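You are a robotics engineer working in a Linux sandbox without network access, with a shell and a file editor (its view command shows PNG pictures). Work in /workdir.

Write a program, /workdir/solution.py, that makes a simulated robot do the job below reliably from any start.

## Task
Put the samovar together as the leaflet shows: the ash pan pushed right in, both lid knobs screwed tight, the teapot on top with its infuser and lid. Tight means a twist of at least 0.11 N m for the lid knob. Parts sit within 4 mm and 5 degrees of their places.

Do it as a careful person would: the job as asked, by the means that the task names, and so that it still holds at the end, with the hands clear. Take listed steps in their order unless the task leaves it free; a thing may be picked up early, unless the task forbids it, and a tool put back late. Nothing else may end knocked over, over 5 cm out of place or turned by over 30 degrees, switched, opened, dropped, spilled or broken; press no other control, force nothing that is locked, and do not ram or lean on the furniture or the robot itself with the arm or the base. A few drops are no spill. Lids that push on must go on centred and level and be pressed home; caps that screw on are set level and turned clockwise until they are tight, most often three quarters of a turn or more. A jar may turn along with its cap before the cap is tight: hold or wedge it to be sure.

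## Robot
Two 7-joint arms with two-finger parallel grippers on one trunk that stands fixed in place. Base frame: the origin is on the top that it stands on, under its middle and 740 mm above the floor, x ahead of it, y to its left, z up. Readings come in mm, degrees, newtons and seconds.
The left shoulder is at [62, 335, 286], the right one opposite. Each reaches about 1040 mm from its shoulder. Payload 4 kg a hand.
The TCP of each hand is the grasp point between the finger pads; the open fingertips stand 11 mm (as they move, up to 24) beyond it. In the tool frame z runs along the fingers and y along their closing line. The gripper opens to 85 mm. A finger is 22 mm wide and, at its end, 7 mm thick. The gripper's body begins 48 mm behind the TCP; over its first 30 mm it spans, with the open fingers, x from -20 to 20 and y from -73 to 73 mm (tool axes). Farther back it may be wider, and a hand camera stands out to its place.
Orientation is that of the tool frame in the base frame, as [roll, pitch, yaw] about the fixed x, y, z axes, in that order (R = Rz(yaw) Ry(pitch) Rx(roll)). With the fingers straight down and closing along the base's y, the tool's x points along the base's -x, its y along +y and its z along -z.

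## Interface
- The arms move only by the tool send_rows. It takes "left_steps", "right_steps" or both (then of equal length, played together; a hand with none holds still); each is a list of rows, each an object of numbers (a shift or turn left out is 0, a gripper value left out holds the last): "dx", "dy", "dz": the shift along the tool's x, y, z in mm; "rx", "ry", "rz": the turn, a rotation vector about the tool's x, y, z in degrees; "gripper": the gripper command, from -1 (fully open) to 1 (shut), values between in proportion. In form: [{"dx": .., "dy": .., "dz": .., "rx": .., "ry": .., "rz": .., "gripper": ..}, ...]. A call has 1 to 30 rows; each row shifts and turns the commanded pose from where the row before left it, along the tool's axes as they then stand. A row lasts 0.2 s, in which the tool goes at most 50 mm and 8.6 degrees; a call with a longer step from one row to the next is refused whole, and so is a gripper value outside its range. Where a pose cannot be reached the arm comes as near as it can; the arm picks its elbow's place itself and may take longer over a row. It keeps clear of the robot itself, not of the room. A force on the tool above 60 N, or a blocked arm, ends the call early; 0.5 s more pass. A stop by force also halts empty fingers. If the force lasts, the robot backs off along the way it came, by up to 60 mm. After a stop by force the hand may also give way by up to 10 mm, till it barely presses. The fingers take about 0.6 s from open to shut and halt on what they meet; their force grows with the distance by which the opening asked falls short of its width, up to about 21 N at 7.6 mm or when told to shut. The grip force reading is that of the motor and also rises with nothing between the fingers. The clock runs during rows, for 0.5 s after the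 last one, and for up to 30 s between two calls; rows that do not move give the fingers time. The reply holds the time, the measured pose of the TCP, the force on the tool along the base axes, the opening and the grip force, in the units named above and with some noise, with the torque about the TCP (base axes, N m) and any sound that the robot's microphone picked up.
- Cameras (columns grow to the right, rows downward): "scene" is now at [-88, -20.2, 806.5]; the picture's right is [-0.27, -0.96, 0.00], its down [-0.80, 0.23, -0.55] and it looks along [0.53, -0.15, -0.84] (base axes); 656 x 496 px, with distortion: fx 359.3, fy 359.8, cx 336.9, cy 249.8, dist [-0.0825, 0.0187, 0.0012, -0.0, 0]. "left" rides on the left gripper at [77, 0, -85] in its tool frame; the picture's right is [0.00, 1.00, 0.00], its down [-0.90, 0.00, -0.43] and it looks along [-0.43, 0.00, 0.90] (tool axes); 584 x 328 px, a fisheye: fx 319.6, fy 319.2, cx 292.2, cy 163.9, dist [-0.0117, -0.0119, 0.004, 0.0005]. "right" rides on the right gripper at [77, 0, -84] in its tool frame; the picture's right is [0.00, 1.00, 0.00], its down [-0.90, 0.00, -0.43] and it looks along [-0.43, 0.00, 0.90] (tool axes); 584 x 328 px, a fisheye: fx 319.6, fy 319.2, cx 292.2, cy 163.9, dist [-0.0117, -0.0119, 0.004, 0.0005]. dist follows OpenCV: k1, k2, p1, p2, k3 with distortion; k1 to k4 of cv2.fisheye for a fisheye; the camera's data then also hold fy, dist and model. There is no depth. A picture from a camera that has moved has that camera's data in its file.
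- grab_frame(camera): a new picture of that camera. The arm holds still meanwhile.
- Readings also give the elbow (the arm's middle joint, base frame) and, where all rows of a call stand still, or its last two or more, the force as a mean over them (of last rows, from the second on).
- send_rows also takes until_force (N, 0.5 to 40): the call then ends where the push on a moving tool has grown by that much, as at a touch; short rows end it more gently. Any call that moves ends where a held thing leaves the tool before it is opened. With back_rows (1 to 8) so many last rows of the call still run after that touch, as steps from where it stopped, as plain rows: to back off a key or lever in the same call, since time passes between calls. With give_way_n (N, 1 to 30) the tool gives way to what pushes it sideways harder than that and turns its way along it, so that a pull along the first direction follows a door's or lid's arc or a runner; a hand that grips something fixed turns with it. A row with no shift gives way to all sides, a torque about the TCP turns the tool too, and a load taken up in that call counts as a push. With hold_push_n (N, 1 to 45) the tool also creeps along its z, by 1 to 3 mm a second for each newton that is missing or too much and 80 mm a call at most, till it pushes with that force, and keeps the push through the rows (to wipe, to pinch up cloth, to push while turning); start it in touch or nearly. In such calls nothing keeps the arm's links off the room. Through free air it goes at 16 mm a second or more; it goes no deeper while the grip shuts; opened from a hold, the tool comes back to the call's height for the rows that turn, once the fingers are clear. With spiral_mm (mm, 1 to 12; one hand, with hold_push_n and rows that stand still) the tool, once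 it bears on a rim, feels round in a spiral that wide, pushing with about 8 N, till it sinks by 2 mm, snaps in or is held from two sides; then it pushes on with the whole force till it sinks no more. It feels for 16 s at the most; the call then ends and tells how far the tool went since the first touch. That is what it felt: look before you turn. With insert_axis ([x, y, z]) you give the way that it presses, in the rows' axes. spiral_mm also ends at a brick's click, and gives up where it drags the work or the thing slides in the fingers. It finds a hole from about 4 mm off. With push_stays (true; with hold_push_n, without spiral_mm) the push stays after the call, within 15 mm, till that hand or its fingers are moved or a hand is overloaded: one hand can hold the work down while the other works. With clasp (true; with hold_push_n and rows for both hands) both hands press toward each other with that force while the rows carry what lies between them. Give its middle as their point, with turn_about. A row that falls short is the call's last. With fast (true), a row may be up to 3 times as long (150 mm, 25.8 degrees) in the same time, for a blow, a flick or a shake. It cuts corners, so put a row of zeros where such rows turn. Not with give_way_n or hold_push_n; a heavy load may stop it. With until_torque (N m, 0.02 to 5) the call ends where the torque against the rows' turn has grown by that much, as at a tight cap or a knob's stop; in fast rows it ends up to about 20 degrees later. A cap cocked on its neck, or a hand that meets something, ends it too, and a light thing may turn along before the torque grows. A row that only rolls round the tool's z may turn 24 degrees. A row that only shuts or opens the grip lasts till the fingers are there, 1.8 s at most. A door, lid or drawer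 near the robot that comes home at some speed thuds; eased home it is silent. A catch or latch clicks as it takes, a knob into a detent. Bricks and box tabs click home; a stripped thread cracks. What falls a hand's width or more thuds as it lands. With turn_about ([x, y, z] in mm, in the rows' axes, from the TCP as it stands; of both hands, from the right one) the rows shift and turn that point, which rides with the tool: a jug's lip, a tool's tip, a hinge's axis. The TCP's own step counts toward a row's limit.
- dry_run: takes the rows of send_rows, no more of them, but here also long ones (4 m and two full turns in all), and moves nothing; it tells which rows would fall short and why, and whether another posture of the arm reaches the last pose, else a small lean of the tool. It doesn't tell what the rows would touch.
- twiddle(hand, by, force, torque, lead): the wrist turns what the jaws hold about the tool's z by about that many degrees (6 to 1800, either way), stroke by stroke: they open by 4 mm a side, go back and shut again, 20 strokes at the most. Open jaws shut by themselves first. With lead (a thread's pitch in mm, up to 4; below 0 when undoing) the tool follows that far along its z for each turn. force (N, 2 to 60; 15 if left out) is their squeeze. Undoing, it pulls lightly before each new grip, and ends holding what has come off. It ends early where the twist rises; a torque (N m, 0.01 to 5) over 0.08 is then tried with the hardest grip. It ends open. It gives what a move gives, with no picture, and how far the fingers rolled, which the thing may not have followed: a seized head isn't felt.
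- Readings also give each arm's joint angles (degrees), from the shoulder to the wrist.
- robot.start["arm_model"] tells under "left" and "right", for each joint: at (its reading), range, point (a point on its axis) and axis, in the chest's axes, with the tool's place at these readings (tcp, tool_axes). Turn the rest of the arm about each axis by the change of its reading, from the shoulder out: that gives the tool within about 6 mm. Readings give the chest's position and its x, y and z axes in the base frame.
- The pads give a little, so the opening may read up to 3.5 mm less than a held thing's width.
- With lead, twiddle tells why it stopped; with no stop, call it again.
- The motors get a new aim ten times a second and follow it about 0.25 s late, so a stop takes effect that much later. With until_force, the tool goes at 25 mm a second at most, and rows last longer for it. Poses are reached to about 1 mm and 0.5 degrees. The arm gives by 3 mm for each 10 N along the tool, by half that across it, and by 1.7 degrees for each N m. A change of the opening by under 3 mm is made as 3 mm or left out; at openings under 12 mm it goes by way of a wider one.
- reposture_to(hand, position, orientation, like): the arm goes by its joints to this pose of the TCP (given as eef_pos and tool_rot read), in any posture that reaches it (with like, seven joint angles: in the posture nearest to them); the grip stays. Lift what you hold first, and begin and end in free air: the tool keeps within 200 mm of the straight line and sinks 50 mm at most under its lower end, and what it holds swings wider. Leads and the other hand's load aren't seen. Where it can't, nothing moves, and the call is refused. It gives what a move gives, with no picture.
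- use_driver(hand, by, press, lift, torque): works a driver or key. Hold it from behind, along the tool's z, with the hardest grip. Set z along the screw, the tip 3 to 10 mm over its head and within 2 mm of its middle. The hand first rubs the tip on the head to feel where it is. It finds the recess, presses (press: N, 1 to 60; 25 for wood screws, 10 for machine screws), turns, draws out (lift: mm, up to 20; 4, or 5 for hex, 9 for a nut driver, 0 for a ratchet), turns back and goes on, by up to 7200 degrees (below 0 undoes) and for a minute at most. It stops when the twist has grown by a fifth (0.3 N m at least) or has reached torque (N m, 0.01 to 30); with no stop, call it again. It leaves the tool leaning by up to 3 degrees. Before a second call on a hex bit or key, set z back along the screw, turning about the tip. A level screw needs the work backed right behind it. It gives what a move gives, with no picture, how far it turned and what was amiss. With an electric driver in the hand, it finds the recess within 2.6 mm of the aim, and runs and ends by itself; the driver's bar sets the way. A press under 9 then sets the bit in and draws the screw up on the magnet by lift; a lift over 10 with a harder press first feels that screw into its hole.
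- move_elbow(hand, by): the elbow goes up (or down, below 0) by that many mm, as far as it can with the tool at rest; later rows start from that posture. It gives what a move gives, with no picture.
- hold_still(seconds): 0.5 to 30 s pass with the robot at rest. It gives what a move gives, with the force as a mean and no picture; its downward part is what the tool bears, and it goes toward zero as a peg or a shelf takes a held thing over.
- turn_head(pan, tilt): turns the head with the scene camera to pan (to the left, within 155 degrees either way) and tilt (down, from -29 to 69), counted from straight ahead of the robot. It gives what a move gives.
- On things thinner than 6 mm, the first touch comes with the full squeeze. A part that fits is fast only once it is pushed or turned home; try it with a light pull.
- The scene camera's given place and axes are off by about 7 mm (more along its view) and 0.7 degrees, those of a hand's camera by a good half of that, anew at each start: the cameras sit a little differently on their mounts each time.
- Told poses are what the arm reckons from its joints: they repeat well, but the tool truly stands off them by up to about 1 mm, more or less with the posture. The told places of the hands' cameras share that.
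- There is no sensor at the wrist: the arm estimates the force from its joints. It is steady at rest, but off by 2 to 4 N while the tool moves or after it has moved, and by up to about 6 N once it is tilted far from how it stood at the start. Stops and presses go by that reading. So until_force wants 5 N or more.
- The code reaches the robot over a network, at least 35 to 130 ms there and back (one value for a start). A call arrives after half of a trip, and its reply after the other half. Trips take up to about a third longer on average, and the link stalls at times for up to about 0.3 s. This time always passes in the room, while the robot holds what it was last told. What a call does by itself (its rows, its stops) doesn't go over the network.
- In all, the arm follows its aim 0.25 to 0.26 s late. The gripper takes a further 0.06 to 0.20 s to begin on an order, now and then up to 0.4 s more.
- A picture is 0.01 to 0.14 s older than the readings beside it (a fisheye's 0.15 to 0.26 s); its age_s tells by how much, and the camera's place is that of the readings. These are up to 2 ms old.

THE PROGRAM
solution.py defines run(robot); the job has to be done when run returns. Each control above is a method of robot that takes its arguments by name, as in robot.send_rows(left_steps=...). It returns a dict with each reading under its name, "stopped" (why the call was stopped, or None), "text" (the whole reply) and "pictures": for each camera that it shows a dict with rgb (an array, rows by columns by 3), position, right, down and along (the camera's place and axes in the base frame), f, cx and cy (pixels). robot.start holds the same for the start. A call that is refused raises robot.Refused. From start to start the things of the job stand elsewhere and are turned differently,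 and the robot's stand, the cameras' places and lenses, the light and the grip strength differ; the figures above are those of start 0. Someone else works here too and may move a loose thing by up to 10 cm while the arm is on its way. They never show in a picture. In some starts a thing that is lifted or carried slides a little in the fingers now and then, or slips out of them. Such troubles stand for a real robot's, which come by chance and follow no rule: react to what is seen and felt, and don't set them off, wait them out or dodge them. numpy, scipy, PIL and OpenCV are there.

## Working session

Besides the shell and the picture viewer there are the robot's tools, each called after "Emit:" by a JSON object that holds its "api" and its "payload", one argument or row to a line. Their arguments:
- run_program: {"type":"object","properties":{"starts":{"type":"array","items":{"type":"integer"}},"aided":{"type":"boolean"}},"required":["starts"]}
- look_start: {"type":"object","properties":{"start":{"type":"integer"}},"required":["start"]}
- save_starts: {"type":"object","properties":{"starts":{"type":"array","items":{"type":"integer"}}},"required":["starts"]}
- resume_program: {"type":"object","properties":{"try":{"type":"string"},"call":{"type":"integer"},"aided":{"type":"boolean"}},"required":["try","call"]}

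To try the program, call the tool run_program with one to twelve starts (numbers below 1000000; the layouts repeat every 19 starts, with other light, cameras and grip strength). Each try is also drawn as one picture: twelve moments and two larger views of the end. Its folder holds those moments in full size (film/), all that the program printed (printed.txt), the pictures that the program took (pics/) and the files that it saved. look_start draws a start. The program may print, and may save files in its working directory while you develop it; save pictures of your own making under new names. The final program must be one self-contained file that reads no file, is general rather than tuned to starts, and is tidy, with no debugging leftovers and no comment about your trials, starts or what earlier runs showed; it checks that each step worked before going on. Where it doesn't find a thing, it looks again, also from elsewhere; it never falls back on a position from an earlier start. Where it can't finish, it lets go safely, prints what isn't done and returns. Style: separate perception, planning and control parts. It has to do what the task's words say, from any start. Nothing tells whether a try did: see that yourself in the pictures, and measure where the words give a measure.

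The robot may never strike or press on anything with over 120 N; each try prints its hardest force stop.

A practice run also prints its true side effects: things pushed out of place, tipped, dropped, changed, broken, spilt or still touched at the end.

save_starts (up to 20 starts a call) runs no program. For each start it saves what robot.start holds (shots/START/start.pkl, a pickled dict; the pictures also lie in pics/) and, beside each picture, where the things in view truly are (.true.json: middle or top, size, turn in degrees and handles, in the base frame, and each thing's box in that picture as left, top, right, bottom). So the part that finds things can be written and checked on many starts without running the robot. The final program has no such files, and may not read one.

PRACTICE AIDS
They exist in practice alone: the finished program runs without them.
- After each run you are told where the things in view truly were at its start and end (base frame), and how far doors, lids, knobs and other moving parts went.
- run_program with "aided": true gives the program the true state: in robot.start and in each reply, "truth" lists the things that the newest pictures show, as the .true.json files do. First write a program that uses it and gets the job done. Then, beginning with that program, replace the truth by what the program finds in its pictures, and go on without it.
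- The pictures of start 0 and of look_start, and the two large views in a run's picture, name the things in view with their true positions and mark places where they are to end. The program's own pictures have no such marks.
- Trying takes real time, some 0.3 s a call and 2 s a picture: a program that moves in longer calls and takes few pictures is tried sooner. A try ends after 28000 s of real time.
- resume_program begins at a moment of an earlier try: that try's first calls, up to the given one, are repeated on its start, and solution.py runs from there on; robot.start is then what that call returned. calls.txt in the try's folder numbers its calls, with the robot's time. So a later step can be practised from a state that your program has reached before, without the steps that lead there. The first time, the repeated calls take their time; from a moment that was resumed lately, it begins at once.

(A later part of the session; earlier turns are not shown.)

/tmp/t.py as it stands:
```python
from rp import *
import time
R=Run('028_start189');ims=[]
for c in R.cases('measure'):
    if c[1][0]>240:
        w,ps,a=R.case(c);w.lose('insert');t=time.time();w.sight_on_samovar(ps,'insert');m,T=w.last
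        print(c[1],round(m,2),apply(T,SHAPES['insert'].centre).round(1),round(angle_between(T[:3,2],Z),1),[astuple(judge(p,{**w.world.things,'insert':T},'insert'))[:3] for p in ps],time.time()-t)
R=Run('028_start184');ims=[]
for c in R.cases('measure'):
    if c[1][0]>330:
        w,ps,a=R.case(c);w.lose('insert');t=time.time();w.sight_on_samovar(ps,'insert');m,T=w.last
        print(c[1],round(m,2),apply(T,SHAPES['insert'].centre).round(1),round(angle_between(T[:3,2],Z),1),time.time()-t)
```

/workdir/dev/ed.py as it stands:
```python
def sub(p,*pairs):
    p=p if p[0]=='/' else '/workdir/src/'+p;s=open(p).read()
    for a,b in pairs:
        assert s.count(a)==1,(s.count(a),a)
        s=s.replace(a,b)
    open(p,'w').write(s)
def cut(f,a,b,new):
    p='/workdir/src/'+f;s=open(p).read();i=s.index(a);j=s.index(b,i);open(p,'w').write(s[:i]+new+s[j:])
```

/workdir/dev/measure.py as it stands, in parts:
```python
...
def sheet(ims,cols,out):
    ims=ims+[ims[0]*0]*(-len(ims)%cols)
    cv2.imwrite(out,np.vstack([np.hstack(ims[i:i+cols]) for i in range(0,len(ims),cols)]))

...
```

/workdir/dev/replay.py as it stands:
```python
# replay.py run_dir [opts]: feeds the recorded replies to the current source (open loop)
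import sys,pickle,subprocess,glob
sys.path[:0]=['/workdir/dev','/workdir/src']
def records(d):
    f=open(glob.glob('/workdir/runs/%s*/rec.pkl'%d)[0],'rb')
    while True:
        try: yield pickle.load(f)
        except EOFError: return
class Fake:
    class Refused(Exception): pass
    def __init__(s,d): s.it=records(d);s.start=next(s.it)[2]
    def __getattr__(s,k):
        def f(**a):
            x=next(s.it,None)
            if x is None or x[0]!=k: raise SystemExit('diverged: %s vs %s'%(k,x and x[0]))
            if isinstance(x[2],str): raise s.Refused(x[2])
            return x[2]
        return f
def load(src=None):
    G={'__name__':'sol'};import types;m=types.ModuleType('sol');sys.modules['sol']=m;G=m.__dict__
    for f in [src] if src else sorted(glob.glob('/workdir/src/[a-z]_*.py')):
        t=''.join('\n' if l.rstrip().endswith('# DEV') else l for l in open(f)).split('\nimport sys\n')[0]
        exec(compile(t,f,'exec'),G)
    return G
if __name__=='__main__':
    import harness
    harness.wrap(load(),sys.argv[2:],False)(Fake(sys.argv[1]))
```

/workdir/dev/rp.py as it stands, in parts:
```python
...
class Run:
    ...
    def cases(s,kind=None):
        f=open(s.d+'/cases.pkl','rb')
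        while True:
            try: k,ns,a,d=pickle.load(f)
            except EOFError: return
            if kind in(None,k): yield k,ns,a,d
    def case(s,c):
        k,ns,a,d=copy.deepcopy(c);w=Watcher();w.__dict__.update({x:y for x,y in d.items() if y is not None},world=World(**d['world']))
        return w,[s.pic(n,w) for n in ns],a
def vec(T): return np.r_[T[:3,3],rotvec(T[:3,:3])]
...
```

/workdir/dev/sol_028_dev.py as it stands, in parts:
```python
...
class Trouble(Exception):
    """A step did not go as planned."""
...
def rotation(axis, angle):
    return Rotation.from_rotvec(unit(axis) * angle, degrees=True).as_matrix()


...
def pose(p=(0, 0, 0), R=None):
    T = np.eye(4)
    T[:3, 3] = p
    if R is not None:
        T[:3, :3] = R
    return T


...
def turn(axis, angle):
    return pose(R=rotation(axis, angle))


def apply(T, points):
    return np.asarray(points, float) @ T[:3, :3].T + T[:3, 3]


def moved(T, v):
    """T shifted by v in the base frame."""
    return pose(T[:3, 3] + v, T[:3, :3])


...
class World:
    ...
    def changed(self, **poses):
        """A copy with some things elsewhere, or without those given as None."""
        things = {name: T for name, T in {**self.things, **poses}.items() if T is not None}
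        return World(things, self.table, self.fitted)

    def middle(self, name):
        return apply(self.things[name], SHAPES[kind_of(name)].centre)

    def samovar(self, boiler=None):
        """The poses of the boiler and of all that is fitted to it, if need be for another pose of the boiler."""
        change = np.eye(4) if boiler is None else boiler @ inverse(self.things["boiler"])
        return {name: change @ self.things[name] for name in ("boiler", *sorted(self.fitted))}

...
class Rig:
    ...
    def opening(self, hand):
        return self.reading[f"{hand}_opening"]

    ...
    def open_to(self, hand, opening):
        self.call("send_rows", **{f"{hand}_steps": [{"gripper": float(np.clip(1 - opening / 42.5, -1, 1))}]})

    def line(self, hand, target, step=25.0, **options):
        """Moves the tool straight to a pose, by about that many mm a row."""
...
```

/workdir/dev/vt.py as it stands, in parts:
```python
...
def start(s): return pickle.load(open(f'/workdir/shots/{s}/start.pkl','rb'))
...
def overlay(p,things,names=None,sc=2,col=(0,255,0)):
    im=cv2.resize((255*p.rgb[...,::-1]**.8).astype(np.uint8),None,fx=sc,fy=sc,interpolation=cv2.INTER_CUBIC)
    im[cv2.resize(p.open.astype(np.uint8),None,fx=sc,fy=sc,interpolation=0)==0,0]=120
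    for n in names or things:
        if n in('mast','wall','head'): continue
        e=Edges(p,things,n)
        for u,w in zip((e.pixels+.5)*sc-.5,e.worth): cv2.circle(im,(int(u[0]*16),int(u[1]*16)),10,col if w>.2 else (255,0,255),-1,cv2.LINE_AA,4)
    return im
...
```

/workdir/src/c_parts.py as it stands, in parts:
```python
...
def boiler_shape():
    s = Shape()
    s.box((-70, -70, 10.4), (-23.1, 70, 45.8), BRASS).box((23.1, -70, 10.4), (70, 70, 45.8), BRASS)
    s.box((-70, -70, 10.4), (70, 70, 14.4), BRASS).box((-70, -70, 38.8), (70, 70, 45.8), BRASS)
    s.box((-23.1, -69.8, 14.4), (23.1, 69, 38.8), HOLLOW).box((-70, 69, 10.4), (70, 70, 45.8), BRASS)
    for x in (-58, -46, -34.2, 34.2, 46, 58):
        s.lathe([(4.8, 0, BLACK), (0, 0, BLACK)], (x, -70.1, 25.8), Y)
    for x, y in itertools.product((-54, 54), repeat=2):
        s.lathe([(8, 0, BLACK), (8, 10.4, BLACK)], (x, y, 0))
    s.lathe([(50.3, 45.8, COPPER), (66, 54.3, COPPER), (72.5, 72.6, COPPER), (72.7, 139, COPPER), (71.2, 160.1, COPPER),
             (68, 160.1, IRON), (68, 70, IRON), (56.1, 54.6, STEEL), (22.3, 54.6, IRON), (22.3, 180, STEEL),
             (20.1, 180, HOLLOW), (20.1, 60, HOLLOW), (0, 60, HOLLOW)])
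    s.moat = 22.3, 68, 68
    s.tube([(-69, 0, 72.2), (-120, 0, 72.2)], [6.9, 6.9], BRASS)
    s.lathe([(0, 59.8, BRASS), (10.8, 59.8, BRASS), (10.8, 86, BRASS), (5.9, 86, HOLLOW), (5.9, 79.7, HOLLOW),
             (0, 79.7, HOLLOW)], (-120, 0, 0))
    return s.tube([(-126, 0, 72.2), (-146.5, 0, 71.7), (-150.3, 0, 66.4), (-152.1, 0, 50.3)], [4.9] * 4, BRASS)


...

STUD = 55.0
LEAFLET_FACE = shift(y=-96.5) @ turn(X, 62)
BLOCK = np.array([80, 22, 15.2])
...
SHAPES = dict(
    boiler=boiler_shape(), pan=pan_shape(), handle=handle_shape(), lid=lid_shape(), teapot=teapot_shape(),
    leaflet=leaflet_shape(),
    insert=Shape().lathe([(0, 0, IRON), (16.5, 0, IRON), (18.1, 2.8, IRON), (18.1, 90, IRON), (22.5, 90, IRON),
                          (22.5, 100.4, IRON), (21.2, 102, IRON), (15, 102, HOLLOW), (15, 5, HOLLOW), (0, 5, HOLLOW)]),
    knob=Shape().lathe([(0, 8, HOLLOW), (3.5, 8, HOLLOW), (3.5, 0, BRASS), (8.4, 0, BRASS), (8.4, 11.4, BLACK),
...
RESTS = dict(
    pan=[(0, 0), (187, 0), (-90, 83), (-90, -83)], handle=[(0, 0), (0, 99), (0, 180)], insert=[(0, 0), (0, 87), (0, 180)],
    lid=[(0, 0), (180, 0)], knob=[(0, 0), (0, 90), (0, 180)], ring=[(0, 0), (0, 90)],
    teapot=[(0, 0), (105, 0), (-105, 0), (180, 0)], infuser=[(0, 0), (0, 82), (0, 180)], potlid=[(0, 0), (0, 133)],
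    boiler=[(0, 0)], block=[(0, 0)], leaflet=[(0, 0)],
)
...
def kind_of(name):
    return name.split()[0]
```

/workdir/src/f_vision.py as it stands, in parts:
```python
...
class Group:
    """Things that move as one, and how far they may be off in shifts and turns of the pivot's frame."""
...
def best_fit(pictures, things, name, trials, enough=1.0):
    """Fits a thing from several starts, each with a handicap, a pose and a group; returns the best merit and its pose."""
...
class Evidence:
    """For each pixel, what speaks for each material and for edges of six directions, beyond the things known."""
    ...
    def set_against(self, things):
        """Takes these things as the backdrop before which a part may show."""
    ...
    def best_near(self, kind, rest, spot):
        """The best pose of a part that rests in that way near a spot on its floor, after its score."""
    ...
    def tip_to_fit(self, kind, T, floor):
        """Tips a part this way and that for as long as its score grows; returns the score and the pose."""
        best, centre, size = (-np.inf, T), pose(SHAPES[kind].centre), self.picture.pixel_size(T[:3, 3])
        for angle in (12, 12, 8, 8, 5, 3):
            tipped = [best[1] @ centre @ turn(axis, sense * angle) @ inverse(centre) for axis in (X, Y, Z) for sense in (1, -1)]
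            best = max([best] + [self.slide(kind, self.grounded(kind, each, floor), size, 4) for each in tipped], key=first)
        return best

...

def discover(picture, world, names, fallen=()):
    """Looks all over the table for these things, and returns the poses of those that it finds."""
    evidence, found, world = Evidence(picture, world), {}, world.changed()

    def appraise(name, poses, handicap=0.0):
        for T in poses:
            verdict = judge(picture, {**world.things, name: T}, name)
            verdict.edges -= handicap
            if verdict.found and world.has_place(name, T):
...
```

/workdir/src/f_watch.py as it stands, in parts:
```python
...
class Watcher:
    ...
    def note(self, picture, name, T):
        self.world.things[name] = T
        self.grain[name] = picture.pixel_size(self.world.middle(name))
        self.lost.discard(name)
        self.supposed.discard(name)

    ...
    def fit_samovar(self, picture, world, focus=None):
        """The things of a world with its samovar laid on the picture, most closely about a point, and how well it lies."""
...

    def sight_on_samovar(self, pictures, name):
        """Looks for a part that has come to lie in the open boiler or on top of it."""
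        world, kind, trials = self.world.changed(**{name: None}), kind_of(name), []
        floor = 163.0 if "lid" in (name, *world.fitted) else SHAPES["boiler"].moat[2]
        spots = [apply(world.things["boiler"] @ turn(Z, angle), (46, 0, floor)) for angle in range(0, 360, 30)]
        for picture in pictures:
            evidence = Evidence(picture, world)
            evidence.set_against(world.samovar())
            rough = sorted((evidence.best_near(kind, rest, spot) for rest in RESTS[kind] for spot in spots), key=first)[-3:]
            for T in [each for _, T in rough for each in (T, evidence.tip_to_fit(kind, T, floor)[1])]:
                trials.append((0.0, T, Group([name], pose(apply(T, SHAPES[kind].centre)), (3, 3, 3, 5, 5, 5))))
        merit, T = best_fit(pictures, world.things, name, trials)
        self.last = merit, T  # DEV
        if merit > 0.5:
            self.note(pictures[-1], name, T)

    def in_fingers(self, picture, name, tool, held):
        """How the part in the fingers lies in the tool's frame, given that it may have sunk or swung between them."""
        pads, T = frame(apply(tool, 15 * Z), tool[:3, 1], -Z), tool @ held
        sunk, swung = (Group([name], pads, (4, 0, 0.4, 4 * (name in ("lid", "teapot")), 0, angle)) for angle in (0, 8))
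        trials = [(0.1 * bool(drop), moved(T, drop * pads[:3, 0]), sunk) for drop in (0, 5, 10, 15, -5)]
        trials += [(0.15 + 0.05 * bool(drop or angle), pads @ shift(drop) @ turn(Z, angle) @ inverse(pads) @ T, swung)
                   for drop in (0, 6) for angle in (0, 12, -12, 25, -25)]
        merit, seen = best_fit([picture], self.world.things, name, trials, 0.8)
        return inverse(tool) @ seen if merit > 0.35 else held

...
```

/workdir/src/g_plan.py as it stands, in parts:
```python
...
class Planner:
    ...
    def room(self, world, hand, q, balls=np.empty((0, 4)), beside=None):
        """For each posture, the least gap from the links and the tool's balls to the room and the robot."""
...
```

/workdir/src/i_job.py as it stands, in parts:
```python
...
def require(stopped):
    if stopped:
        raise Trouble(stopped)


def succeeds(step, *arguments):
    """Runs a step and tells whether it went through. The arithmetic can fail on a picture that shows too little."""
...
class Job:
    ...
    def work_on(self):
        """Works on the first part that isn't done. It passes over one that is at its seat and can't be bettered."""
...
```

```bash
cd /workdir && cat > /tmp/e.py <<'E'
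from ed import *
cut('f_watch.py','    def sight_on_samovar(','    def in_fingers(','''    def sight_on_samovar(self, pictures, name):
        """Looks for a part that has come to lie in the open boiler or on top of it."""
        world = self.world.changed(**{name: None})
        trials = [(0.0, T, Group([name], pose(apply(T, SHAPES[kind_of(name)].centre)), (3, 3, 3, 5, 5, 5)))
                  for picture in pictures for T in poses_on_samovar(picture, world, kind_of(name))]
        merit, T = best_fit(pictures, world.things, name, trials)
        self.last = merit, T  # DEV
        if merit > 0.5:
            self.note(pictures[-1], name, T)

''')
sub('f_vision.py',('''def discover(''','''def poses_on_samovar(picture, world, kind):
    """Yields the rough poses that fit best for a part that lies on the boiler or in it."""
    evidence, others = Evidence(picture, world), world.samovar()
    evidence.set_against(others)
    for rest, floor in itertools.product(RESTS[kind], [BOILER_TOP] + [MOAT[2]] * ("lid" not in (kind, *others))):
        spots = [apply(others["boiler"] @ turn(Z, angle), (46, 0, floor)) for angle in range(0, 360, 30)]
        for _, T in sorted((evidence.best_near(kind, rest, spot) for spot in spots), key=first)[-2:]:
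            for each in T, evidence.tip_to_fit(kind, T, floor)[1]:
                if world.room(apply(each, SHAPES[kind].skin), 0.0) > -14:
                    yield each


def discover('''))
sub('c_parts.py',('s.moat = 22.3, 68, 68','s.moat = MOAT'),('STUD = 55.0\n','''STUD = 55.0  # from the middle of the lid
BOILER_TOP = 163.0
MOAT = 22.3, 68.0, 68.0  # the water space round the boiler's chimney
'''))
E
dev/py /tmp/e.py; sed -i 's/m,T=w.last/m,T=w.last;T=np.eye(4) if T is None else T/' /tmp/t.py; dev/py /tmp/t.py | sed 's/np.float..//g; s/\(\.[0-9][0-9]\)[0-9]*/\1/g'; cat dev/drops.py dev/build.py
```

```text
[250, 252] 0.64 [337.  168.9 120.4] 6.9 [(0.76, (0.78), (0.86)), (1.0, (0.75), (0.80))] 12.56
[292, 294] 0.61 [336.4 166.5 120.3] 2.9 [(0.50, (0.59), (0.79)), (1.0, (0.78), (0.85))] 11.65
[331, 333] 0.64 [336.7 169.1 120.1] 7.2 [(0.76, (0.81), (0.83)), (1.0, (0.74), (0.80))] 11.88
[366, 368] 0.61 [337.  170.4 121. ] 7.2 [(0.97, (0.76), (0.86)), (1.0, (0.71), (0.77))] 11.81
[405, 407] 0.63 [337.3 169.6 121. ] 7.6 [(0.76, (0.79), (0.85)), (1.0, (0.76), (0.79))] 11.59
[440, 442] 0.61 [337.5 170.6 121.3] 7.0 [(0.98, (0.76), (0.85)), (1.0, (0.72), (0.77))] 12.22
[337, 339] 0.06 [572.  129.4 181.3] 79.8 11.72
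[369, 371] 0.05 [567.9 130.9 183.3] 80.8 10.31
[401, 403] 0.06 [454.3  81.1 191.7] 75.8 10.46
[435, 437] 0.08 [553.1 103.6 213.8] 166.4 10.74
[467, 469] 0.07 [584.5 106.5 189.2] 82.7 9.78
[499, 501] 0.07 [478.8  73.7 216.4] 163.9 11.14
[533, 535] 0.07 [555.9 102.6 216.2] 165.8 11.03
# practice only: lets go of each part once at a random place on its way
_travel=Job.travel;DROPPED=set();RND=[]
def _tr(j,q,hand=None):
    if not RND: RND.append(np.random.default_rng(int(abs(j.rig.robot.start['pictures']['scene']['f'])*1000)))
    r=RND[0]
    if j.load and hand in (None,j.hand) and j.load.name not in DROPPED and (r.random()<(0.25 if j.load.name in('pan','handle','knob 1','knob 2') else 0.75) or DROPPED.add(j.load.name)):
        rig,h=j.rig,j.hand;world,balls=j.surroundings(h);path=j.planner.route(world,h,rig.posture(h),q,balls,rig.posture(other(h)))
        if path is not None:
            DROPPED.add(j.load.name);Q=np.vstack([rig.posture(h),path]);L=np.abs(np.diff(Q,axis=0)).max(1);s=r.random()*L.sum()
            for a,b,l in zip(Q,Q[1:],L):
                b=a+(b-a)*min(1,s/l)
                for wp in np.linspace(a,b,int(np.abs(b-a).max()/70)+2)[1:]: require(rig.swing_to(h,wp))
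                s-=l
                if s<=0: break
            rig.open_to(h,rig.opening(h)+6);rig.open_to(h,0)
            raise Trouble('FORCED %s %s'%(j.load.name,rig.tool(h)[:3,3].round()))
    _travel(j,q,hand)
Job.travel=_tr
PATIENCE=11
# build.py [dev]  -> solution.py ; with 'dev' appends the tracing harness
import sys,glob
parts=[]
for f in sorted(glob.glob('/workdir/src/[a-z]_*.py')):
    parts.append(''.join(l for l in open(f) if not l.rstrip().endswith('# DEV')).strip('\n'))
s='\n\n\n'.join(parts)+'\n'
if len(sys.argv)>1:
    s+="\n\nimport sys\nsys.path.insert(0,'/workdir/dev')\nimport harness\nrun=harness.wrap(globals(),%r)\n"%(sys.argv[2:],)
open('/workdir/solution.py','w').write(s);print(len(s.splitlines()),'lines')
```

```bash
cd /workdir && cat > dev/drops2.py <<'E'
# practice only: lets go of some parts once over the samovar, beside their seat; skips pan and handle
_lower=Job.lower_in;DROPPED=set();RND=[]
def _lo(j,T,seat):
    if not RND: RND.append(np.random.default_rng(int(abs(j.rig.robot.start['pictures']['scene']['f'])*1000)))
    r=RND[0];rig,h=j.rig,j.hand
    if seat.name not in DROPPED:
        DROPPED.add(seat.name)
        if r.random()<dict(insert=.35,lid=.35).get(seat.name,.35 if seat.thread else .7):
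            v=rotation(Z,360*r.random())@X*(18+47*r.random());c=j.world.things['boiler'][:3,3]
            require(rig.line(h,moved(rig.aims[h],(c+v-j.world.middle(seat.name))*(1,1,0)+8*Z)))
            rig.open_to(h,rig.opening(h)+6);rig.open_to(h,0)
            raise Trouble('FORCED %s %.0f'%(seat.name,np.linalg.norm(v)))
    _lower(j,T,seat)
Job.lower_in=_lo
def _as(j):
    j.done={'pan','handle'}
    if any(succeeds(j.survey) for _ in range(3)): j.work_on()
Job.assemble=_as
PATIENCE=8
E
python3 dev/build.py dev /workdir/dev/drops2.py
```

```text
2804 lines
```

Emit:
{"api": "run_program", "payload": {
  "starts": [209,210,211,212,213,214,215,216,217,218],
  "aided": true
}}

```text
start 209: the program ran to its end; ended at 2048 s after 912 calls; force stops 0; side effects: st pot lid on the floor; picture: runs/030_start209/film.png
truly, at the start (base frame, mm): samovar boiler middle [464.0, -203.0, 90.0], turned 177.0 degrees; ash pan middle [643.0, -314.0, 14.0], turned 13.0 degrees; tap handle middle [155.0, -325.0, 24.0], turned 70.0 degrees; charcoal insert middle [413.0, -45.0, 51.0], turned -145.0 degrees; boiler lid middle [154.0, -89.0, 16.0], turned 8.0 degrees; teapot ring middle [532.0, -55.0, 16.0], turned -26.0 degrees; enamel teapot middle [749.0, -129.0, 36.0], turned -53.0 degrees; tea infuser middle [775.0, -271.0, 26.0], turned -114.0 degrees; teapot lid middle [982.0, -129.0, 16.0], turned -6.0 degrees; lid knob middle [215.0, -377.0, 11.0], turned 14.0 degrees; lid knob middle [438.0, -422.0, 11.0], turned -11.0 degrees; small parts block middle [351.0, -371.0, 15.0], turned -12.0 degrees
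truly, at the end (base frame, mm): samovar boiler middle [466.0, -204.0, 90.0], turned 177.0 degrees; ash pan middle [643.0, -314.0, 14.0], turned 13.0 degrees; tap handle middle [155.0, -325.0, 24.0], turned 70.0 degrees; boiler lid middle [422.0, -202.0, 170.0], turned -3.0 degrees; teapot ring middle [421.0, -202.0, 200.0], turned -123.0 degrees; enamel teapot middle [421.0, -202.0, 246.0], turned 177.0 degrees; tea infuser middle [421.0, -202.0, 268.0], turned 120.0 degrees; teapot lid middle [813.0, -686.0, -724.0], turned 25.0 degrees; lid knob middle [367.0, -199.0, 192.0], turned 95.0 degrees
236 FORCED knob 2 38
338 in row 3 (right hand): the held thing left the tool;
352 (right hand): the held thing left the tool; the comm
366 (right hand): the held thing left the tool; the comm
368 the ring slipped out
386 FORCED ring 42
436 FORCED teapot 51
453 the right arm finds no free way
514 FORCED infuser 60
560 there is no way to bring the infuser to its seat
606 there is no way to bring the infuser to its seat
741 FORCED potlid 30
777 the potlid is nowhere on the table
785 the potlid is not at its seat
824 the potlid is nowhere on the table
828 the potlid is not at its seat
866 the potlid is nowhere on the table
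870 the potlid is not at its seat
910 the potlid is nowhere on the table
912 Not done: potlid
912 END real 4526 s

start 210: the program ran to its end; ended at 1091 s after 436 calls; force stops 0; side effects: none; picture: runs/030_start210/film.png
truly, at the start (base frame, mm): samovar boiler middle [505.0, -115.0, 90.0], turned -90.0 degrees; ash pan middle [588.0, -300.0, 14.0], turned 2.0 degrees; tap handle middle [357.0, -365.0, 24.0], turned -137.0 degrees; charcoal insert middle [89.0, -217.0, 51.0], turned 123.0 degrees; boiler lid middle [222.0, -46.0, 16.0], turned -29.0 degrees; teapot ring middle [644.0, 61.0, 16.0], turned 14.0 degrees; enamel teapot middle [840.0, -120.0, 36.0], turned -168.0 degrees; tea infuser middle [644.0, -115.0, 26.0], turned 94.0 degrees; teapot lid middle [784.0, -282.0, 16.0], turned 149.0 degrees; lid knob middle [182.0, -349.0, 11.0], turned -70.0 degrees; lid knob middle [257.0, -255.0, 11.0], turned -99.0 degrees
truly, at the end (base frame, mm): samovar boiler middle [505.0, -115.0, 90.0], turned -90.0 degrees; ash pan middle [577.0, -311.0, 14.0], turned 11.0 degrees; tap handle middle [357.0, -365.0, 24.0], turned -137.0 degrees; charcoal insert middle [505.0, -158.0, 141.0], turned 31.0 degrees; boiler lid middle [505.0, -156.0, 170.0], turned -90.0 degrees; teapot ring middle [1347.0, -160.0, 29.0], turned 10.0 degrees; enamel teapot middle [842.0, -116.0, 36.0], turned -166.0 degrees; tea infuser middle [644.0, -115.0, 26.0], turned 94.0 degrees; teapot lid middle [784.0, -282.0, 16.0], turned 149.0 degrees; lid knob middle [504.0, -101.0, 192.0], turned -106.0 degrees; lid knob middle [505.0, -211.0, 192.0], turned 151.0 degrees
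44 FORCED insert 26
50 the insert lies otherwise than planned
54 the insert lies otherwise than planned
140 the knob is not where it was
276 FORCED ring 54
316 the ring is nowhere on the table
324 the ring is not at its seat
360 the ring is nowhere on the table
364 the ring is not at its seat
397 the ring is nowhere on the table
401 the ring is not at its seat
434 the ring is nowhere on the table
436 Not done: ring, teapot, infuser, potlid
436 END real 2486 s

start 211: the program ran to its end; ended at 686 s after 254 calls; force stops 0; side effects: none; picture: runs/030_start211/film.png
truly, at the start (base frame, mm): samovar boiler middle [259.0, 102.0, 90.0], turned 33.0 degrees; ash pan middle [594.0, 43.0, 14.0], turned 97.0 degrees; tap handle middle [274.0, -309.0, 24.0], turned 130.0 degrees; charcoal insert middle [465.0, -7.0, 51.0], turned -38.0 degrees; boiler lid middle [108.0, -103.0, 16.0], turned 140.0 degrees; teapot ring middle [508.0, 295.0, 16.0], turned -137.0 degrees; enamel teapot middle [628.0, 424.0, 36.0], turned -148.0 degrees; tea infuser middle [664.0, 152.0, 26.0], turned -110.0 degrees; teapot lid middle [860.0, 164.0, 16.0], turned 142.0 degrees; lid knob middle [379.0, -256.0, 11.0], turned 162.0 degrees; lid knob middle [430.0, -156.0, 11.0], turned -173.0 degrees; samovar leaflet middle [379.0, 507.0, 133.0], turned 50.0 degrees; small parts block middle [321.0, -212.0, 15.0], turned 39.0 degrees
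truly, at the end (base frame, mm): samovar boiler middle [259.0, 102.0, 90.0], turned 33.0 degrees; ash pan middle [594.0, 43.0, 14.0], turned 97.0 degrees; tap handle middle [274.0, -309.0, 24.0], turned 130.0 degrees; charcoal insert middle [295.0, 125.0, 141.0], turned -20.0 degrees; boiler lid middle [295.0, 127.0, 170.0], turned -146.0 degrees; teapot ring middle [508.0, 295.0, 16.0], turned -137.0 degrees; enamel teapot middle [628.0, 424.0, 36.0], turned -148.0 degrees; tea infuser middle [664.0, 152.0, 26.0], turned -110.0 degrees; teapot lid middle [860.0, 164.0, 16.0], turned 142.0 degrees; lid knob middle [379.0, -256.0, 11.0], turned 162.0 degrees; lid knob middle [249.0, 96.0, 192.0], turned 33.0 degrees; samovar leaflet middle [379.0, 507.0, 133.0], turned 50.0 degrees
145 the samovar is not where it was
159 the samovar is not where it was
174 the samovar is not where it was
188 the samovar is not where it was
202 the samovar is not where it was
216 the samovar is not where it was
230 the samovar is not where it was
244 the samovar is not where it was
254 Not done: knob 2, ring, teapot, infuser, potlid
254 END real 1427 s

start 212: the program ran to its end; ended at 354 s after 165 calls; force stops 0; side effects: none; picture: runs/030_start212/film.png
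truly, at the start (base frame, mm): samovar boiler middle [326.0, 169.0, 90.0], turned -50.0 degrees; ash pan middle [579.0, 186.0, 14.0], turned 94.0 degrees; tap handle middle [448.0, -163.0, 24.0], turned 45.0 degrees; charcoal insert middle [580.0, 2.0, 51.0], turned -67.0 degrees; boiler lid middle [174.0, -61.0, 16.0], turned -10.0 degrees; teapot ring middle [397.0, 334.0, 16.0], turned -63.0 degrees; enamel teapot middle [592.0, 421.0, 36.0], turned 142.0 degrees; tea infuser middle [654.0, 254.0, 26.0], turned 46.0 degrees; teapot lid middle [520.0, 315.0, 16.0], turned 166.0 degrees; lid knob middle [358.0, -99.0, 11.0], turned 56.0 degrees; lid knob middle [484.0, 8.0, 11.0], turned 77.0 degrees; small parts block middle [409.0, -146.0, 15.0], turned 48.0 degrees; samovar leaflet middle [293.0, 567.0, 133.0], turned 61.0 degrees
truly, at the end (base frame, mm): samovar boiler middle [326.0, 169.0, 90.0], turned -50.0 degrees; ash pan middle [579.0, 186.0, 14.0], turned 94.0 degrees; tap handle middle [448.0, -163.0, 24.0], turned 45.0 degrees; charcoal insert middle [354.0, 135.0, 141.0], turned -155.0 degrees; boiler lid middle [535.0, 246.0, 21.0], turned 48.0 degrees; teapot ring middle [397.0, 334.0, 16.0], turned -63.0 degrees; enamel teapot middle [592.0, 421.0, 36.0], turned 142.0 degrees; tea infuser middle [654.0, 254.0, 26.0], turned 46.0 degrees; teapot lid middle [520.0, 316.0, 16.0], turned 167.0 degrees; lid knob middle [358.0, -99.0, 11.0], turned 56.0 degrees; lid knob middle [484.0, 8.0, 11.0], turned 77.0 degrees; samovar leaflet middle [293.0, 567.0, 133.0], turned 61.0 degrees
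49 FORCED insert 39
126 FORCED lid 22
134 there is no way to bring the lid to its seat
139 there is no way to bring the lid to its seat
144 there is no way to bring the lid to its seat
149 there is no way to bring the lid to its seat
154 there is no way to bring the lid to its seat
159 there is no way to bring the lid to its seat
164 there is no way to bring the lid to its seat
165 Not done: lid, knob 1, knob 2, ring, teapot, infuser
165 END real 792 s

start 213: the program ran to its end; ended at 1147 s after 480 calls; force stops 0; side effects: st crown on the floor; picture: runs/030_start213/film.png
truly, at the start (base frame, mm): samovar boiler middle [325.0, 202.0, 90.0], turned 46.0 degrees; ash pan middle [580.0, 89.0, 14.0], turned -125.0 degrees; tap handle middle [220.0, -15.0, 24.0], turned -149.0 degrees; charcoal insert middle [514.0, -49.0, 51.0], turned -23.0 degrees; boiler lid middle [138.0, -122.0, 16.0], turned 56.0 degrees; teapot ring middle [714.0, 192.0, 16.0], turned 125.0 degrees; enamel teapot middle [638.0, 438.0, 36.0], turned 88.0 degrees; tea infuser middle [504.0, 315.0, 26.0], turned 94.0 degrees; teapot lid middle [812.0, 306.0, 16.0], turned 21.0 degrees; lid knob middle [352.0, 1.0, 27.0], turned -95.0 degrees; lid knob middle [443.0, -16.0, 11.0], turned 41.0 degrees; samovar leaflet middle [398.0, 598.0, 133.0], turned 51.0 degrees; small parts block middle [349.0, -13.0, 15.0], turned 45.0 degrees
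truly, at the end (base frame, mm): samovar boiler middle [325.0, 202.0, 90.0], turned 46.0 degrees; ash pan middle [584.0, 87.0, 14.0], turned -128.0 degrees; tap handle middle [220.0, -15.0, 24.0], turned -149.0 degrees; charcoal insert middle [355.0, 232.0, 141.0], turned -8.0 degrees; boiler lid middle [355.0, 233.0, 170.0], turned 47.0 degrees; teapot ring middle [1266.0, -923.0, -724.0], turned 114.0 degrees; enamel teapot middle [638.0, 438.0, 36.0], turned 88.0 degrees; tea infuser middle [504.0, 315.0, 26.0], turned 94.0 degrees; teapot lid middle [812.0, 306.0, 16.0], turned 21.0 degrees; lid knob middle [392.0, 273.0, 192.0], turned 156.0 degrees; lid knob middle [317.0, 193.0, 192.0], turned 15.0 degrees; samovar leaflet middle [398.0, 598.0, 133.0], turned 51.0 degrees
121 FORCED knob 1 19
310 FORCED ring 21
346 the ring is nowhere on the table
354 the ring is not at its seat
394 the ring is nowhere on the table
398 the ring is not at its seat
434 the ring is nowhere on the table
438 the ring is not at its seat
478 the ring is nowhere on the table
480 Not done: ring, teapot, infuser, potlid
480 END real 2587 s

start 214: the program ran to its end; ended at 1432 s after 632 calls; force stops 0; side effects: none; picture: runs/030_start214/film.png
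truly, at the start (base frame, mm): samovar boiler middle [369.0, 15.0, 90.0], turned -73.0 degrees; ash pan middle [427.0, -182.0, 14.0], turned -46.0 degrees; tap handle middle [444.0, -320.0, 24.0], turned 16.0 degrees; charcoal insert middle [233.0, -137.0, 51.0], turned -169.0 degrees; boiler lid middle [49.0, -173.0, 16.0], turned 10.0 degrees; teapot ring middle [596.0, -266.0, 16.0], turned 149.0 degrees; enamel teapot middle [837.0, -145.0, 36.0], turned -44.0 degrees; tea infuser middle [699.0, -93.0, 26.0], turned 2.0 degrees; teapot lid middle [700.0, -279.0, 16.0], turned -56.0 degrees; lid knob middle [224.0, -368.0, 11.0], turned 173.0 degrees; lid knob middle [282.0, -374.0, 11.0], turned -150.0 degrees; small parts block middle [213.0, -309.0, 15.0], turned 4.0 degrees; samovar leaflet middle [601.0, 294.0, 133.0], turned 1.0 degrees
truly, at the end (base frame, mm): samovar boiler middle [369.0, 15.0, 90.0], turned -73.0 degrees; ash pan middle [427.0, -182.0, 14.0], turned -46.0 degrees; tap handle middle [444.0, -320.0, 24.0], turned 16.0 degrees; boiler lid middle [381.0, -24.0, 170.0], turned 106.0 degrees; teapot ring middle [381.0, -25.0, 200.0], turned -140.0 degrees; enamel teapot middle [381.0, -24.0, 246.0], turned -73.0 degrees; tea infuser middle [380.0, -24.0, 268.0], turned 21.0 degrees; teapot lid middle [381.0, -25.0, 303.0], turned 123.0 degrees; lid knob middle [396.0, -77.0, 192.0], turned -123.0 degrees; lid knob middle [366.0, 29.0, 192.0], turned -1.0 degrees; samovar leaflet middle [602.0, 298.0, 133.0], turned 1.0 degrees
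93 the knob 1 has gone
94 the left arm finds no free way
94 the left arm finds no free way
261 FORCED ring 48
274 the ring lies otherwise than planned
352 FORCED teapot 55
378 no camera gets close enough
378 no camera gets close enough
378 no camera gets close enough
378 no camera gets close enough
422 FORCED potlid 40
480 there is no way to bring the potlid to its seat
492 there is no way to bring the potlid to its seat
531 the potlid is nowhere on the table
535 the potlid is not at its seat
543 there is no way to bring the potlid to its seat
580 the potlid does not find its seat
632 Not done: ring
632 END real 3337 s

start 215: the program ran to its end; ended at 879 s after 437 calls; force stops 0; side effects: none; picture: runs/030_start215/film.png
truly, at the start (base frame, mm): samovar boiler middle [160.0, 114.0, 90.0], turned 13.0 degrees; ash pan middle [469.0, 111.0, 14.0], turned -179.0 degrees; tap handle middle [420.0, -143.0, 24.0], turned -103.0 degrees; charcoal insert middle [348.0, -13.0, 51.0], turned 141.0 degrees; boiler lid middle [23.0, -180.0, 16.0], turned 42.0 degrees; teapot ring middle [602.0, 69.0, 16.0], turned 63.0 degrees; enamel teapot middle [450.0, 283.0, 36.0], turned 40.0 degrees; tea infuser middle [534.0, 198.0, 26.0], turned 62.0 degrees; teapot lid middle [708.0, 308.0, 16.0], turned -33.0 degrees; lid knob middle [219.0, -109.0, 27.0], turned 98.0 degrees; lid knob middle [380.0, -234.0, 11.0], turned 29.0 degrees; samovar leaflet middle [374.0, 519.0, 133.0], turned 40.0 degrees; small parts block middle [256.0, -114.0, 15.0], turned 14.0 degrees
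truly, at the end (base frame, mm): samovar boiler middle [160.0, 114.0, 90.0], turned 13.0 degrees; ash pan middle [469.0, 111.0, 14.0], turned -179.0 degrees; tap handle middle [420.0, -143.0, 24.0], turned -103.0 degrees; boiler lid middle [202.0, 123.0, 170.0], turned -168.0 degrees; teapot ring middle [204.0, 124.0, 200.0], turned 106.0 degrees; enamel teapot middle [204.0, 124.0, 246.0], turned 14.0 degrees; tea infuser middle [203.0, 124.0, 268.0], turned 16.0 degrees; teapot lid middle [415.0, 46.0, 14.0], turned 78.0 degrees; lid knob middle [148.0, 112.0, 192.0], turned -23.0 degrees; samovar leaflet middle [374.0, 519.0, 133.0], turned 40.0 degrees
40 in row 3 (right hand): the held thing left the tool;
43 the insert slipped out
115 (left hand): the held thing left the tool; the comma
345 FORCED potlid 43
352 there is no way to bring the potlid to its seat
379 the potlid is not where it was
384 there is no way to bring the potlid to its seat
406 the potlid is not where it was
411 there is no way to bring the potlid to its seat
426 in row 3 (left hand): the held thing left the tool; 
434 there is no way to bring the potlid to its seat
437 Not done: potlid
437 END real 2087 s

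start 216: the program ran to its end; ended at 609 s after 221 calls; force stops 0; side effects: st insert on the floor; picture: runs/030_start216/film.png
truly, at the start (base frame, mm): samovar boiler middle [396.0, 111.0, 90.0], turned -136.0 degrees; ash pan middle [628.0, 140.0, 14.0], turned 49.0 degrees; tap handle middle [268.0, -232.0, 24.0], turned -136.0 degrees; charcoal insert middle [306.0, 201.0, 51.0], turned 58.0 degrees; boiler lid middle [153.0, -98.0, 16.0], turned 78.0 degrees; teapot ring middle [212.0, 184.0, 16.0], turned -136.0 degrees; enamel teapot middle [584.0, 487.0, 36.0], turned -2.0 degrees; tea infuser middle [603.0, 281.0, 26.0], turned -14.0 degrees; teapot lid middle [837.0, 385.0, 16.0], turned -161.0 degrees; lid knob middle [448.0, -136.0, 11.0], turned -119.0 degrees; lid knob middle [498.0, -30.0, 11.0], turned -11.0 degrees; small parts block middle [379.0, -135.0, 15.0], turned 48.0 degrees; samovar leaflet middle [372.0, 596.0, 133.0], turned 58.0 degrees
truly, at the end (base frame, mm): samovar boiler middle [396.0, 111.0, 90.0], turned -136.0 degrees; ash pan middle [628.0, 140.0, 14.0], turned 49.0 degrees; tap handle middle [268.0, -232.0, 24.0], turned -136.0 degrees; charcoal insert middle [451.0, -944.0, -719.0], turned -70.0 degrees; boiler lid middle [153.0, -98.0, 16.0], turned 78.0 degrees; teapot ring middle [212.0, 184.0, 16.0], turned -136.0 degrees; enamel teapot middle [584.0, 487.0, 36.0], turned -2.0 degrees; tea infuser middle [603.0, 281.0, 26.0], turned -14.0 degrees; teapot lid middle [837.0, 385.0, 16.0], turned -161.0 degrees; lid knob middle [448.0, -136.0, 11.0], turned -119.0 degrees; lid knob middle [498.0, -30.0, 11.0], turned -11.0 degrees; samovar leaflet middle [372.0, 596.0, 133.0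], turned 58.0 degrees
56 FORCED insert 21
81 reposture_to was refused: it found no way there; not
127 the insert is nowhere on the table
131 the insert is not at its seat
156 reposture_to was refused: it found no way there; not
190 the left arm finds no free way
191 the left arm finds no free way
219 the insert is nowhere on the table
221 Not done: insert, lid, knob 1, knob 2, ring, teapot,
221 END real 1280 s

start 217: the program ran to its end; ended at 1027 s after 429 calls; force stops 0; side effects: none; picture: runs/030_start217/film.png
truly, at the start (base frame, mm): samovar boiler middle [324.0, 82.0, 90.0], turned 41.0 degrees; ash pan middle [505.0, 77.0, 14.0], turned -45.0 degrees; tap handle middle [333.0, -284.0, 24.0], turned 103.0 degrees; charcoal insert middle [343.0, -86.0, 51.0], turned 74.0 degrees; boiler lid middle [126.0, -138.0, 16.0], turned -105.0 degrees; teapot ring middle [470.0, 252.0, 16.0], turned -10.0 degrees; enamel teapot middle [626.0, 421.0, 36.0], turned 3.0 degrees; tea infuser middle [561.0, 171.0, 26.0], turned -3.0 degrees; teapot lid middle [800.0, 300.0, 16.0], turned 62.0 degrees; lid knob middle [361.0, -237.0, 11.0], turned 159.0 degrees; lid knob middle [485.0, -167.0, 11.0], turned -70.0 degrees; small parts block middle [362.0, -171.0, 15.0], turned 44.0 degrees; samovar leaflet middle [341.0, 512.0, 133.0], turned 47.0 degrees
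truly, at the end (base frame, mm): samovar boiler middle [324.0, 82.0, 90.0], turned 41.0 degrees; ash pan middle [503.0, 75.0, 14.0], turned -46.0 degrees; tap handle middle [333.0, -284.0, 24.0], turned 103.0 degrees; charcoal insert middle [356.0, 110.0, 141.0], turned 86.0 degrees; boiler lid middle [357.0, 110.0, 170.0], turned -139.0 degrees; teapot ring middle [345.0, 154.0, 193.0], turned -33.0 degrees; enamel teapot middle [626.0, 421.0, 36.0], turned 3.0 degrees; tea infuser middle [561.0, 171.0, 26.0], turned -3.0 degrees; teapot lid middle [800.0, 300.0, 16.0], turned 62.0 degrees; lid knob middle [315.0, 74.0, 192.0], turned -87.0 degrees; lid knob middle [399.0, 146.0, 192.0], turned -63.0 degrees; samovar leaflet middle [341.0, 512.0, 133.0], turned 47.0 degrees
134 FORCED knob 1 27
257 FORCED ring 22
283 the ring has gone
324 the ring is not where it was
337 the ring has gone
376 the ring has gone
387 the left arm finds no free way
404 the ring has gone
426 the ring has gone
429 Not done: ring, teapot, infuser, potlid
429 END real 2296 s

start 218: the program ran to its end; ended at 247 s after 116 calls; force stops 0; side effects: none; picture: runs/030_start218/film.png
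truly, at the start (base frame, mm): samovar boiler middle [305.0, 43.0, 90.0], turned -69.0 degrees; ash pan middle [541.0, 54.0, 14.0], turned -82.0 degrees; tap handle middle [230.0, -86.0, 24.0], turned 143.0 degrees; charcoal insert middle [413.0, -110.0, 51.0], turned -40.0 degrees; boiler lid middle [73.0, -161.0, 16.0], turned -48.0 degrees; teapot ring middle [518.0, 261.0, 16.0], turned 18.0 degrees; enamel teapot middle [725.0, 276.0, 36.0], turned -99.0 degrees; tea infuser middle [695.0, 70.0, 26.0], turned 148.0 degrees; teapot lid middle [825.0, 178.0, 16.0], turned -142.0 degrees; lid knob middle [399.0, -244.0, 11.0], turned 35.0 degrees; lid knob middle [514.0, -124.0, 11.0], turned -64.0 degrees; small parts block middle [338.0, -213.0, 15.0], turned 39.0 degrees; samovar leaflet middle [382.0, 481.0, 133.0], turned 28.0 degrees
truly, at the end (base frame, mm): samovar boiler middle [305.0, 43.0, 90.0], turned -69.0 degrees; ash pan middle [541.0, 54.0, 14.0], turned -82.0 degrees; tap handle middle [230.0, -86.0, 24.0], turned 143.0 degrees; charcoal insert middle [320.0, 2.0, 141.0], turned -20.0 degrees; boiler lid middle [492.0, -153.0, 15.0], turned 139.0 degrees; teapot ring middle [518.0, 261.0, 16.0], turned 18.0 degrees; enamel teapot middle [725.0, 276.0, 36.0], turned -99.0 degrees; tea infuser middle [695.0, 70.0, 26.0], turned 148.0 degrees; teapot lid middle [825.0, 178.0, 16.0], turned -142.0 degrees; lid knob middle [399.0, -244.0, 11.0], turned 35.0 degrees; lid knob middle [686.0, 248.0, 11.0], turned -144.0 degrees; samovar leaflet middle [382.0, 481.0, 133.0], turned 28.0 degrees
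77 FORCED lid 21
84 there is no way to bring the lid to its seat
89 there is no way to bring the lid to its seat
94 there is no way to bring the lid to its seat
99 there is no way to bring the lid to its seat
104 there is no way to bring the lid to its seat
109 there is no way to bring the lid to its seat
114 there is no way to bring the lid to its seat
116 Not done: lid, knob 1, knob 2, ring, teapot, infuser
116 END real 594 s
```

```bash
cd /workdir && W=170 dev/log 030_start211 120 162 | grep -v send | cut -c1-170; cat > /tmp/t.py <<'E'
from rp import *
R=Run('030_start211');ims=[]
for c in R.cases():
    if c[1][0] in (145,159) and c[0] in('review','follow_samovar'):
        w,ps,a=R.case(c);th,v=w.fit_samovar(ps[0],w.world);print(c[0],c[1],v,vec(inverse(w.world.things['boiler'])@th['boiler']))
        ims.append(overlay(ps[0],w.world.things,sc=1.2))
sheet(ims,2)
E
dev/py /tmp/t.py
```

```text
[125 t237] in fingers knob 1 [0. -0.39 0.12 -0. 0. -0.] 0.89/0.84/0.84 op 22.0 <knob 1 [-0. 1.3 -0.9] yaw - tilt 0.1/0>
[125 t237] samovar moved [1.99 1.44 0.64] 0.53/0.83/0.91 <boiler [-0.1 1.7 -0.] yaw 0.1 tilt 0.0/0> <lid est-true [-0.2 1.6 0.] yaw 0.6 tilt 0.0/0>
[128 t239] in fingers knob 1 [-0. 0.3 -0.63 -0. 0. 0.] 0.89/0.79/0.85 op 22.0 <knob 1 [0.1 0.7 -0.5] yaw - tilt 0.1/0>
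[128 t239] samovar moved [0.06 -0.22 -0.] 0.43/0.83/0.94 <boiler [0.1 1.5 -0.] yaw 0.1 tilt 0.0/0> <lid est-true [-0.3 1.4 0.] yaw 0.4 tilt 0.0/0>
[130 t243] inserted knob 1 short 2.8
[131 t306] twiddle [248.3 95.7 215.1] [81. 27. 23. 91. -12. 65. -152.] {'stopped': None, 'time_s': 306.2, 'fingers rolled': 1030.0, 'strokes': 6}
[132 t328] twiddle [246.2 97.2 215.6] [63. 26. -3. 90. 1. 64. -38.] {'stopped': 'the twist at the wrist rose to the torque asked for', 'time_s': 328.2, 'fingers rolled': 
[141 t335] samovar moved [-0.96 0.06 -0.02] 0.67/0.78/0.98 <boiler [-0.7 1.1 -0.] yaw 0.1 tilt 0.0/0> <lid est-true [-0.5 0.9 0.] yaw -2.1 tilt 0.0/0>
[141 t335] inspect knob 1 None off [-0.2 -0. -0. -0. 0. 0.] 1.00/0.79/0.77 1.00/0.77/0.76 <knob 1 [-0.4 1.3 -0.6] yaw - tilt 0.0/0>
[141 t335] STATE knob 2
[142 t335] TAKE knob 2 right table [191. -121.] lean 45 w 21.4 cost 50 [-1. 58. 0. 73. -11. 92. -12.] [19. 47. -28. 109. -2. 69. 150.]
[145 t341] Trouble: the samovar is not where it was
[150 t362] sight samovar scene True 0.91/0.93/0.96 <boiler [-0.9 1.2 -0.] yaw -0.2 tilt 0.0/0>
[150 t362] LOOK AT [293.38 126.02 207.8]
[152 t370] repo left at [293.1 125.6 408.] err [-0.3 -0.4 0.2] F [0.3 0.2 -1.] op 69.5 (array([41., -1., 0., 89., 0., 92., 94.]), array([26., -0., -15., 88., 0., 92., 94.
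[153 t370] sight samovar left True 0.95/0.91/0.92 <boiler [-1.1 0.6 -0.] yaw -0.6 tilt 0.0/0>
[153 t370] STATE knob 2
[154 t370] TAKE knob 2 right table [191. -121.] lean 45 w 21.4 cost 55 [-1. 58. 0. 73. -11. 92. -12.] [19. 47. -28. 109. -2. 69. 150.]
[159 t386] Trouble: the samovar is not where it was
review [145] Verdict(share=np.float64(0.8496645942254496), edges=np.float64(0.7166324475129227), colours=np.float64(0.8735065004967282), area=np.float64(9790.220628973262)) [ 1.17 15.07  0.   -0.   -0.   -1.17]
review [159] Verdict(share=np.float64(0.8656184733441451), edges=np.float64(0.7075390341226393), colours=np.float64(0.8697149771091689), area=np.float64(9938.627828230097)) [ 5.96 15.55  0.   -0.   -0.   -1.4 ]
```

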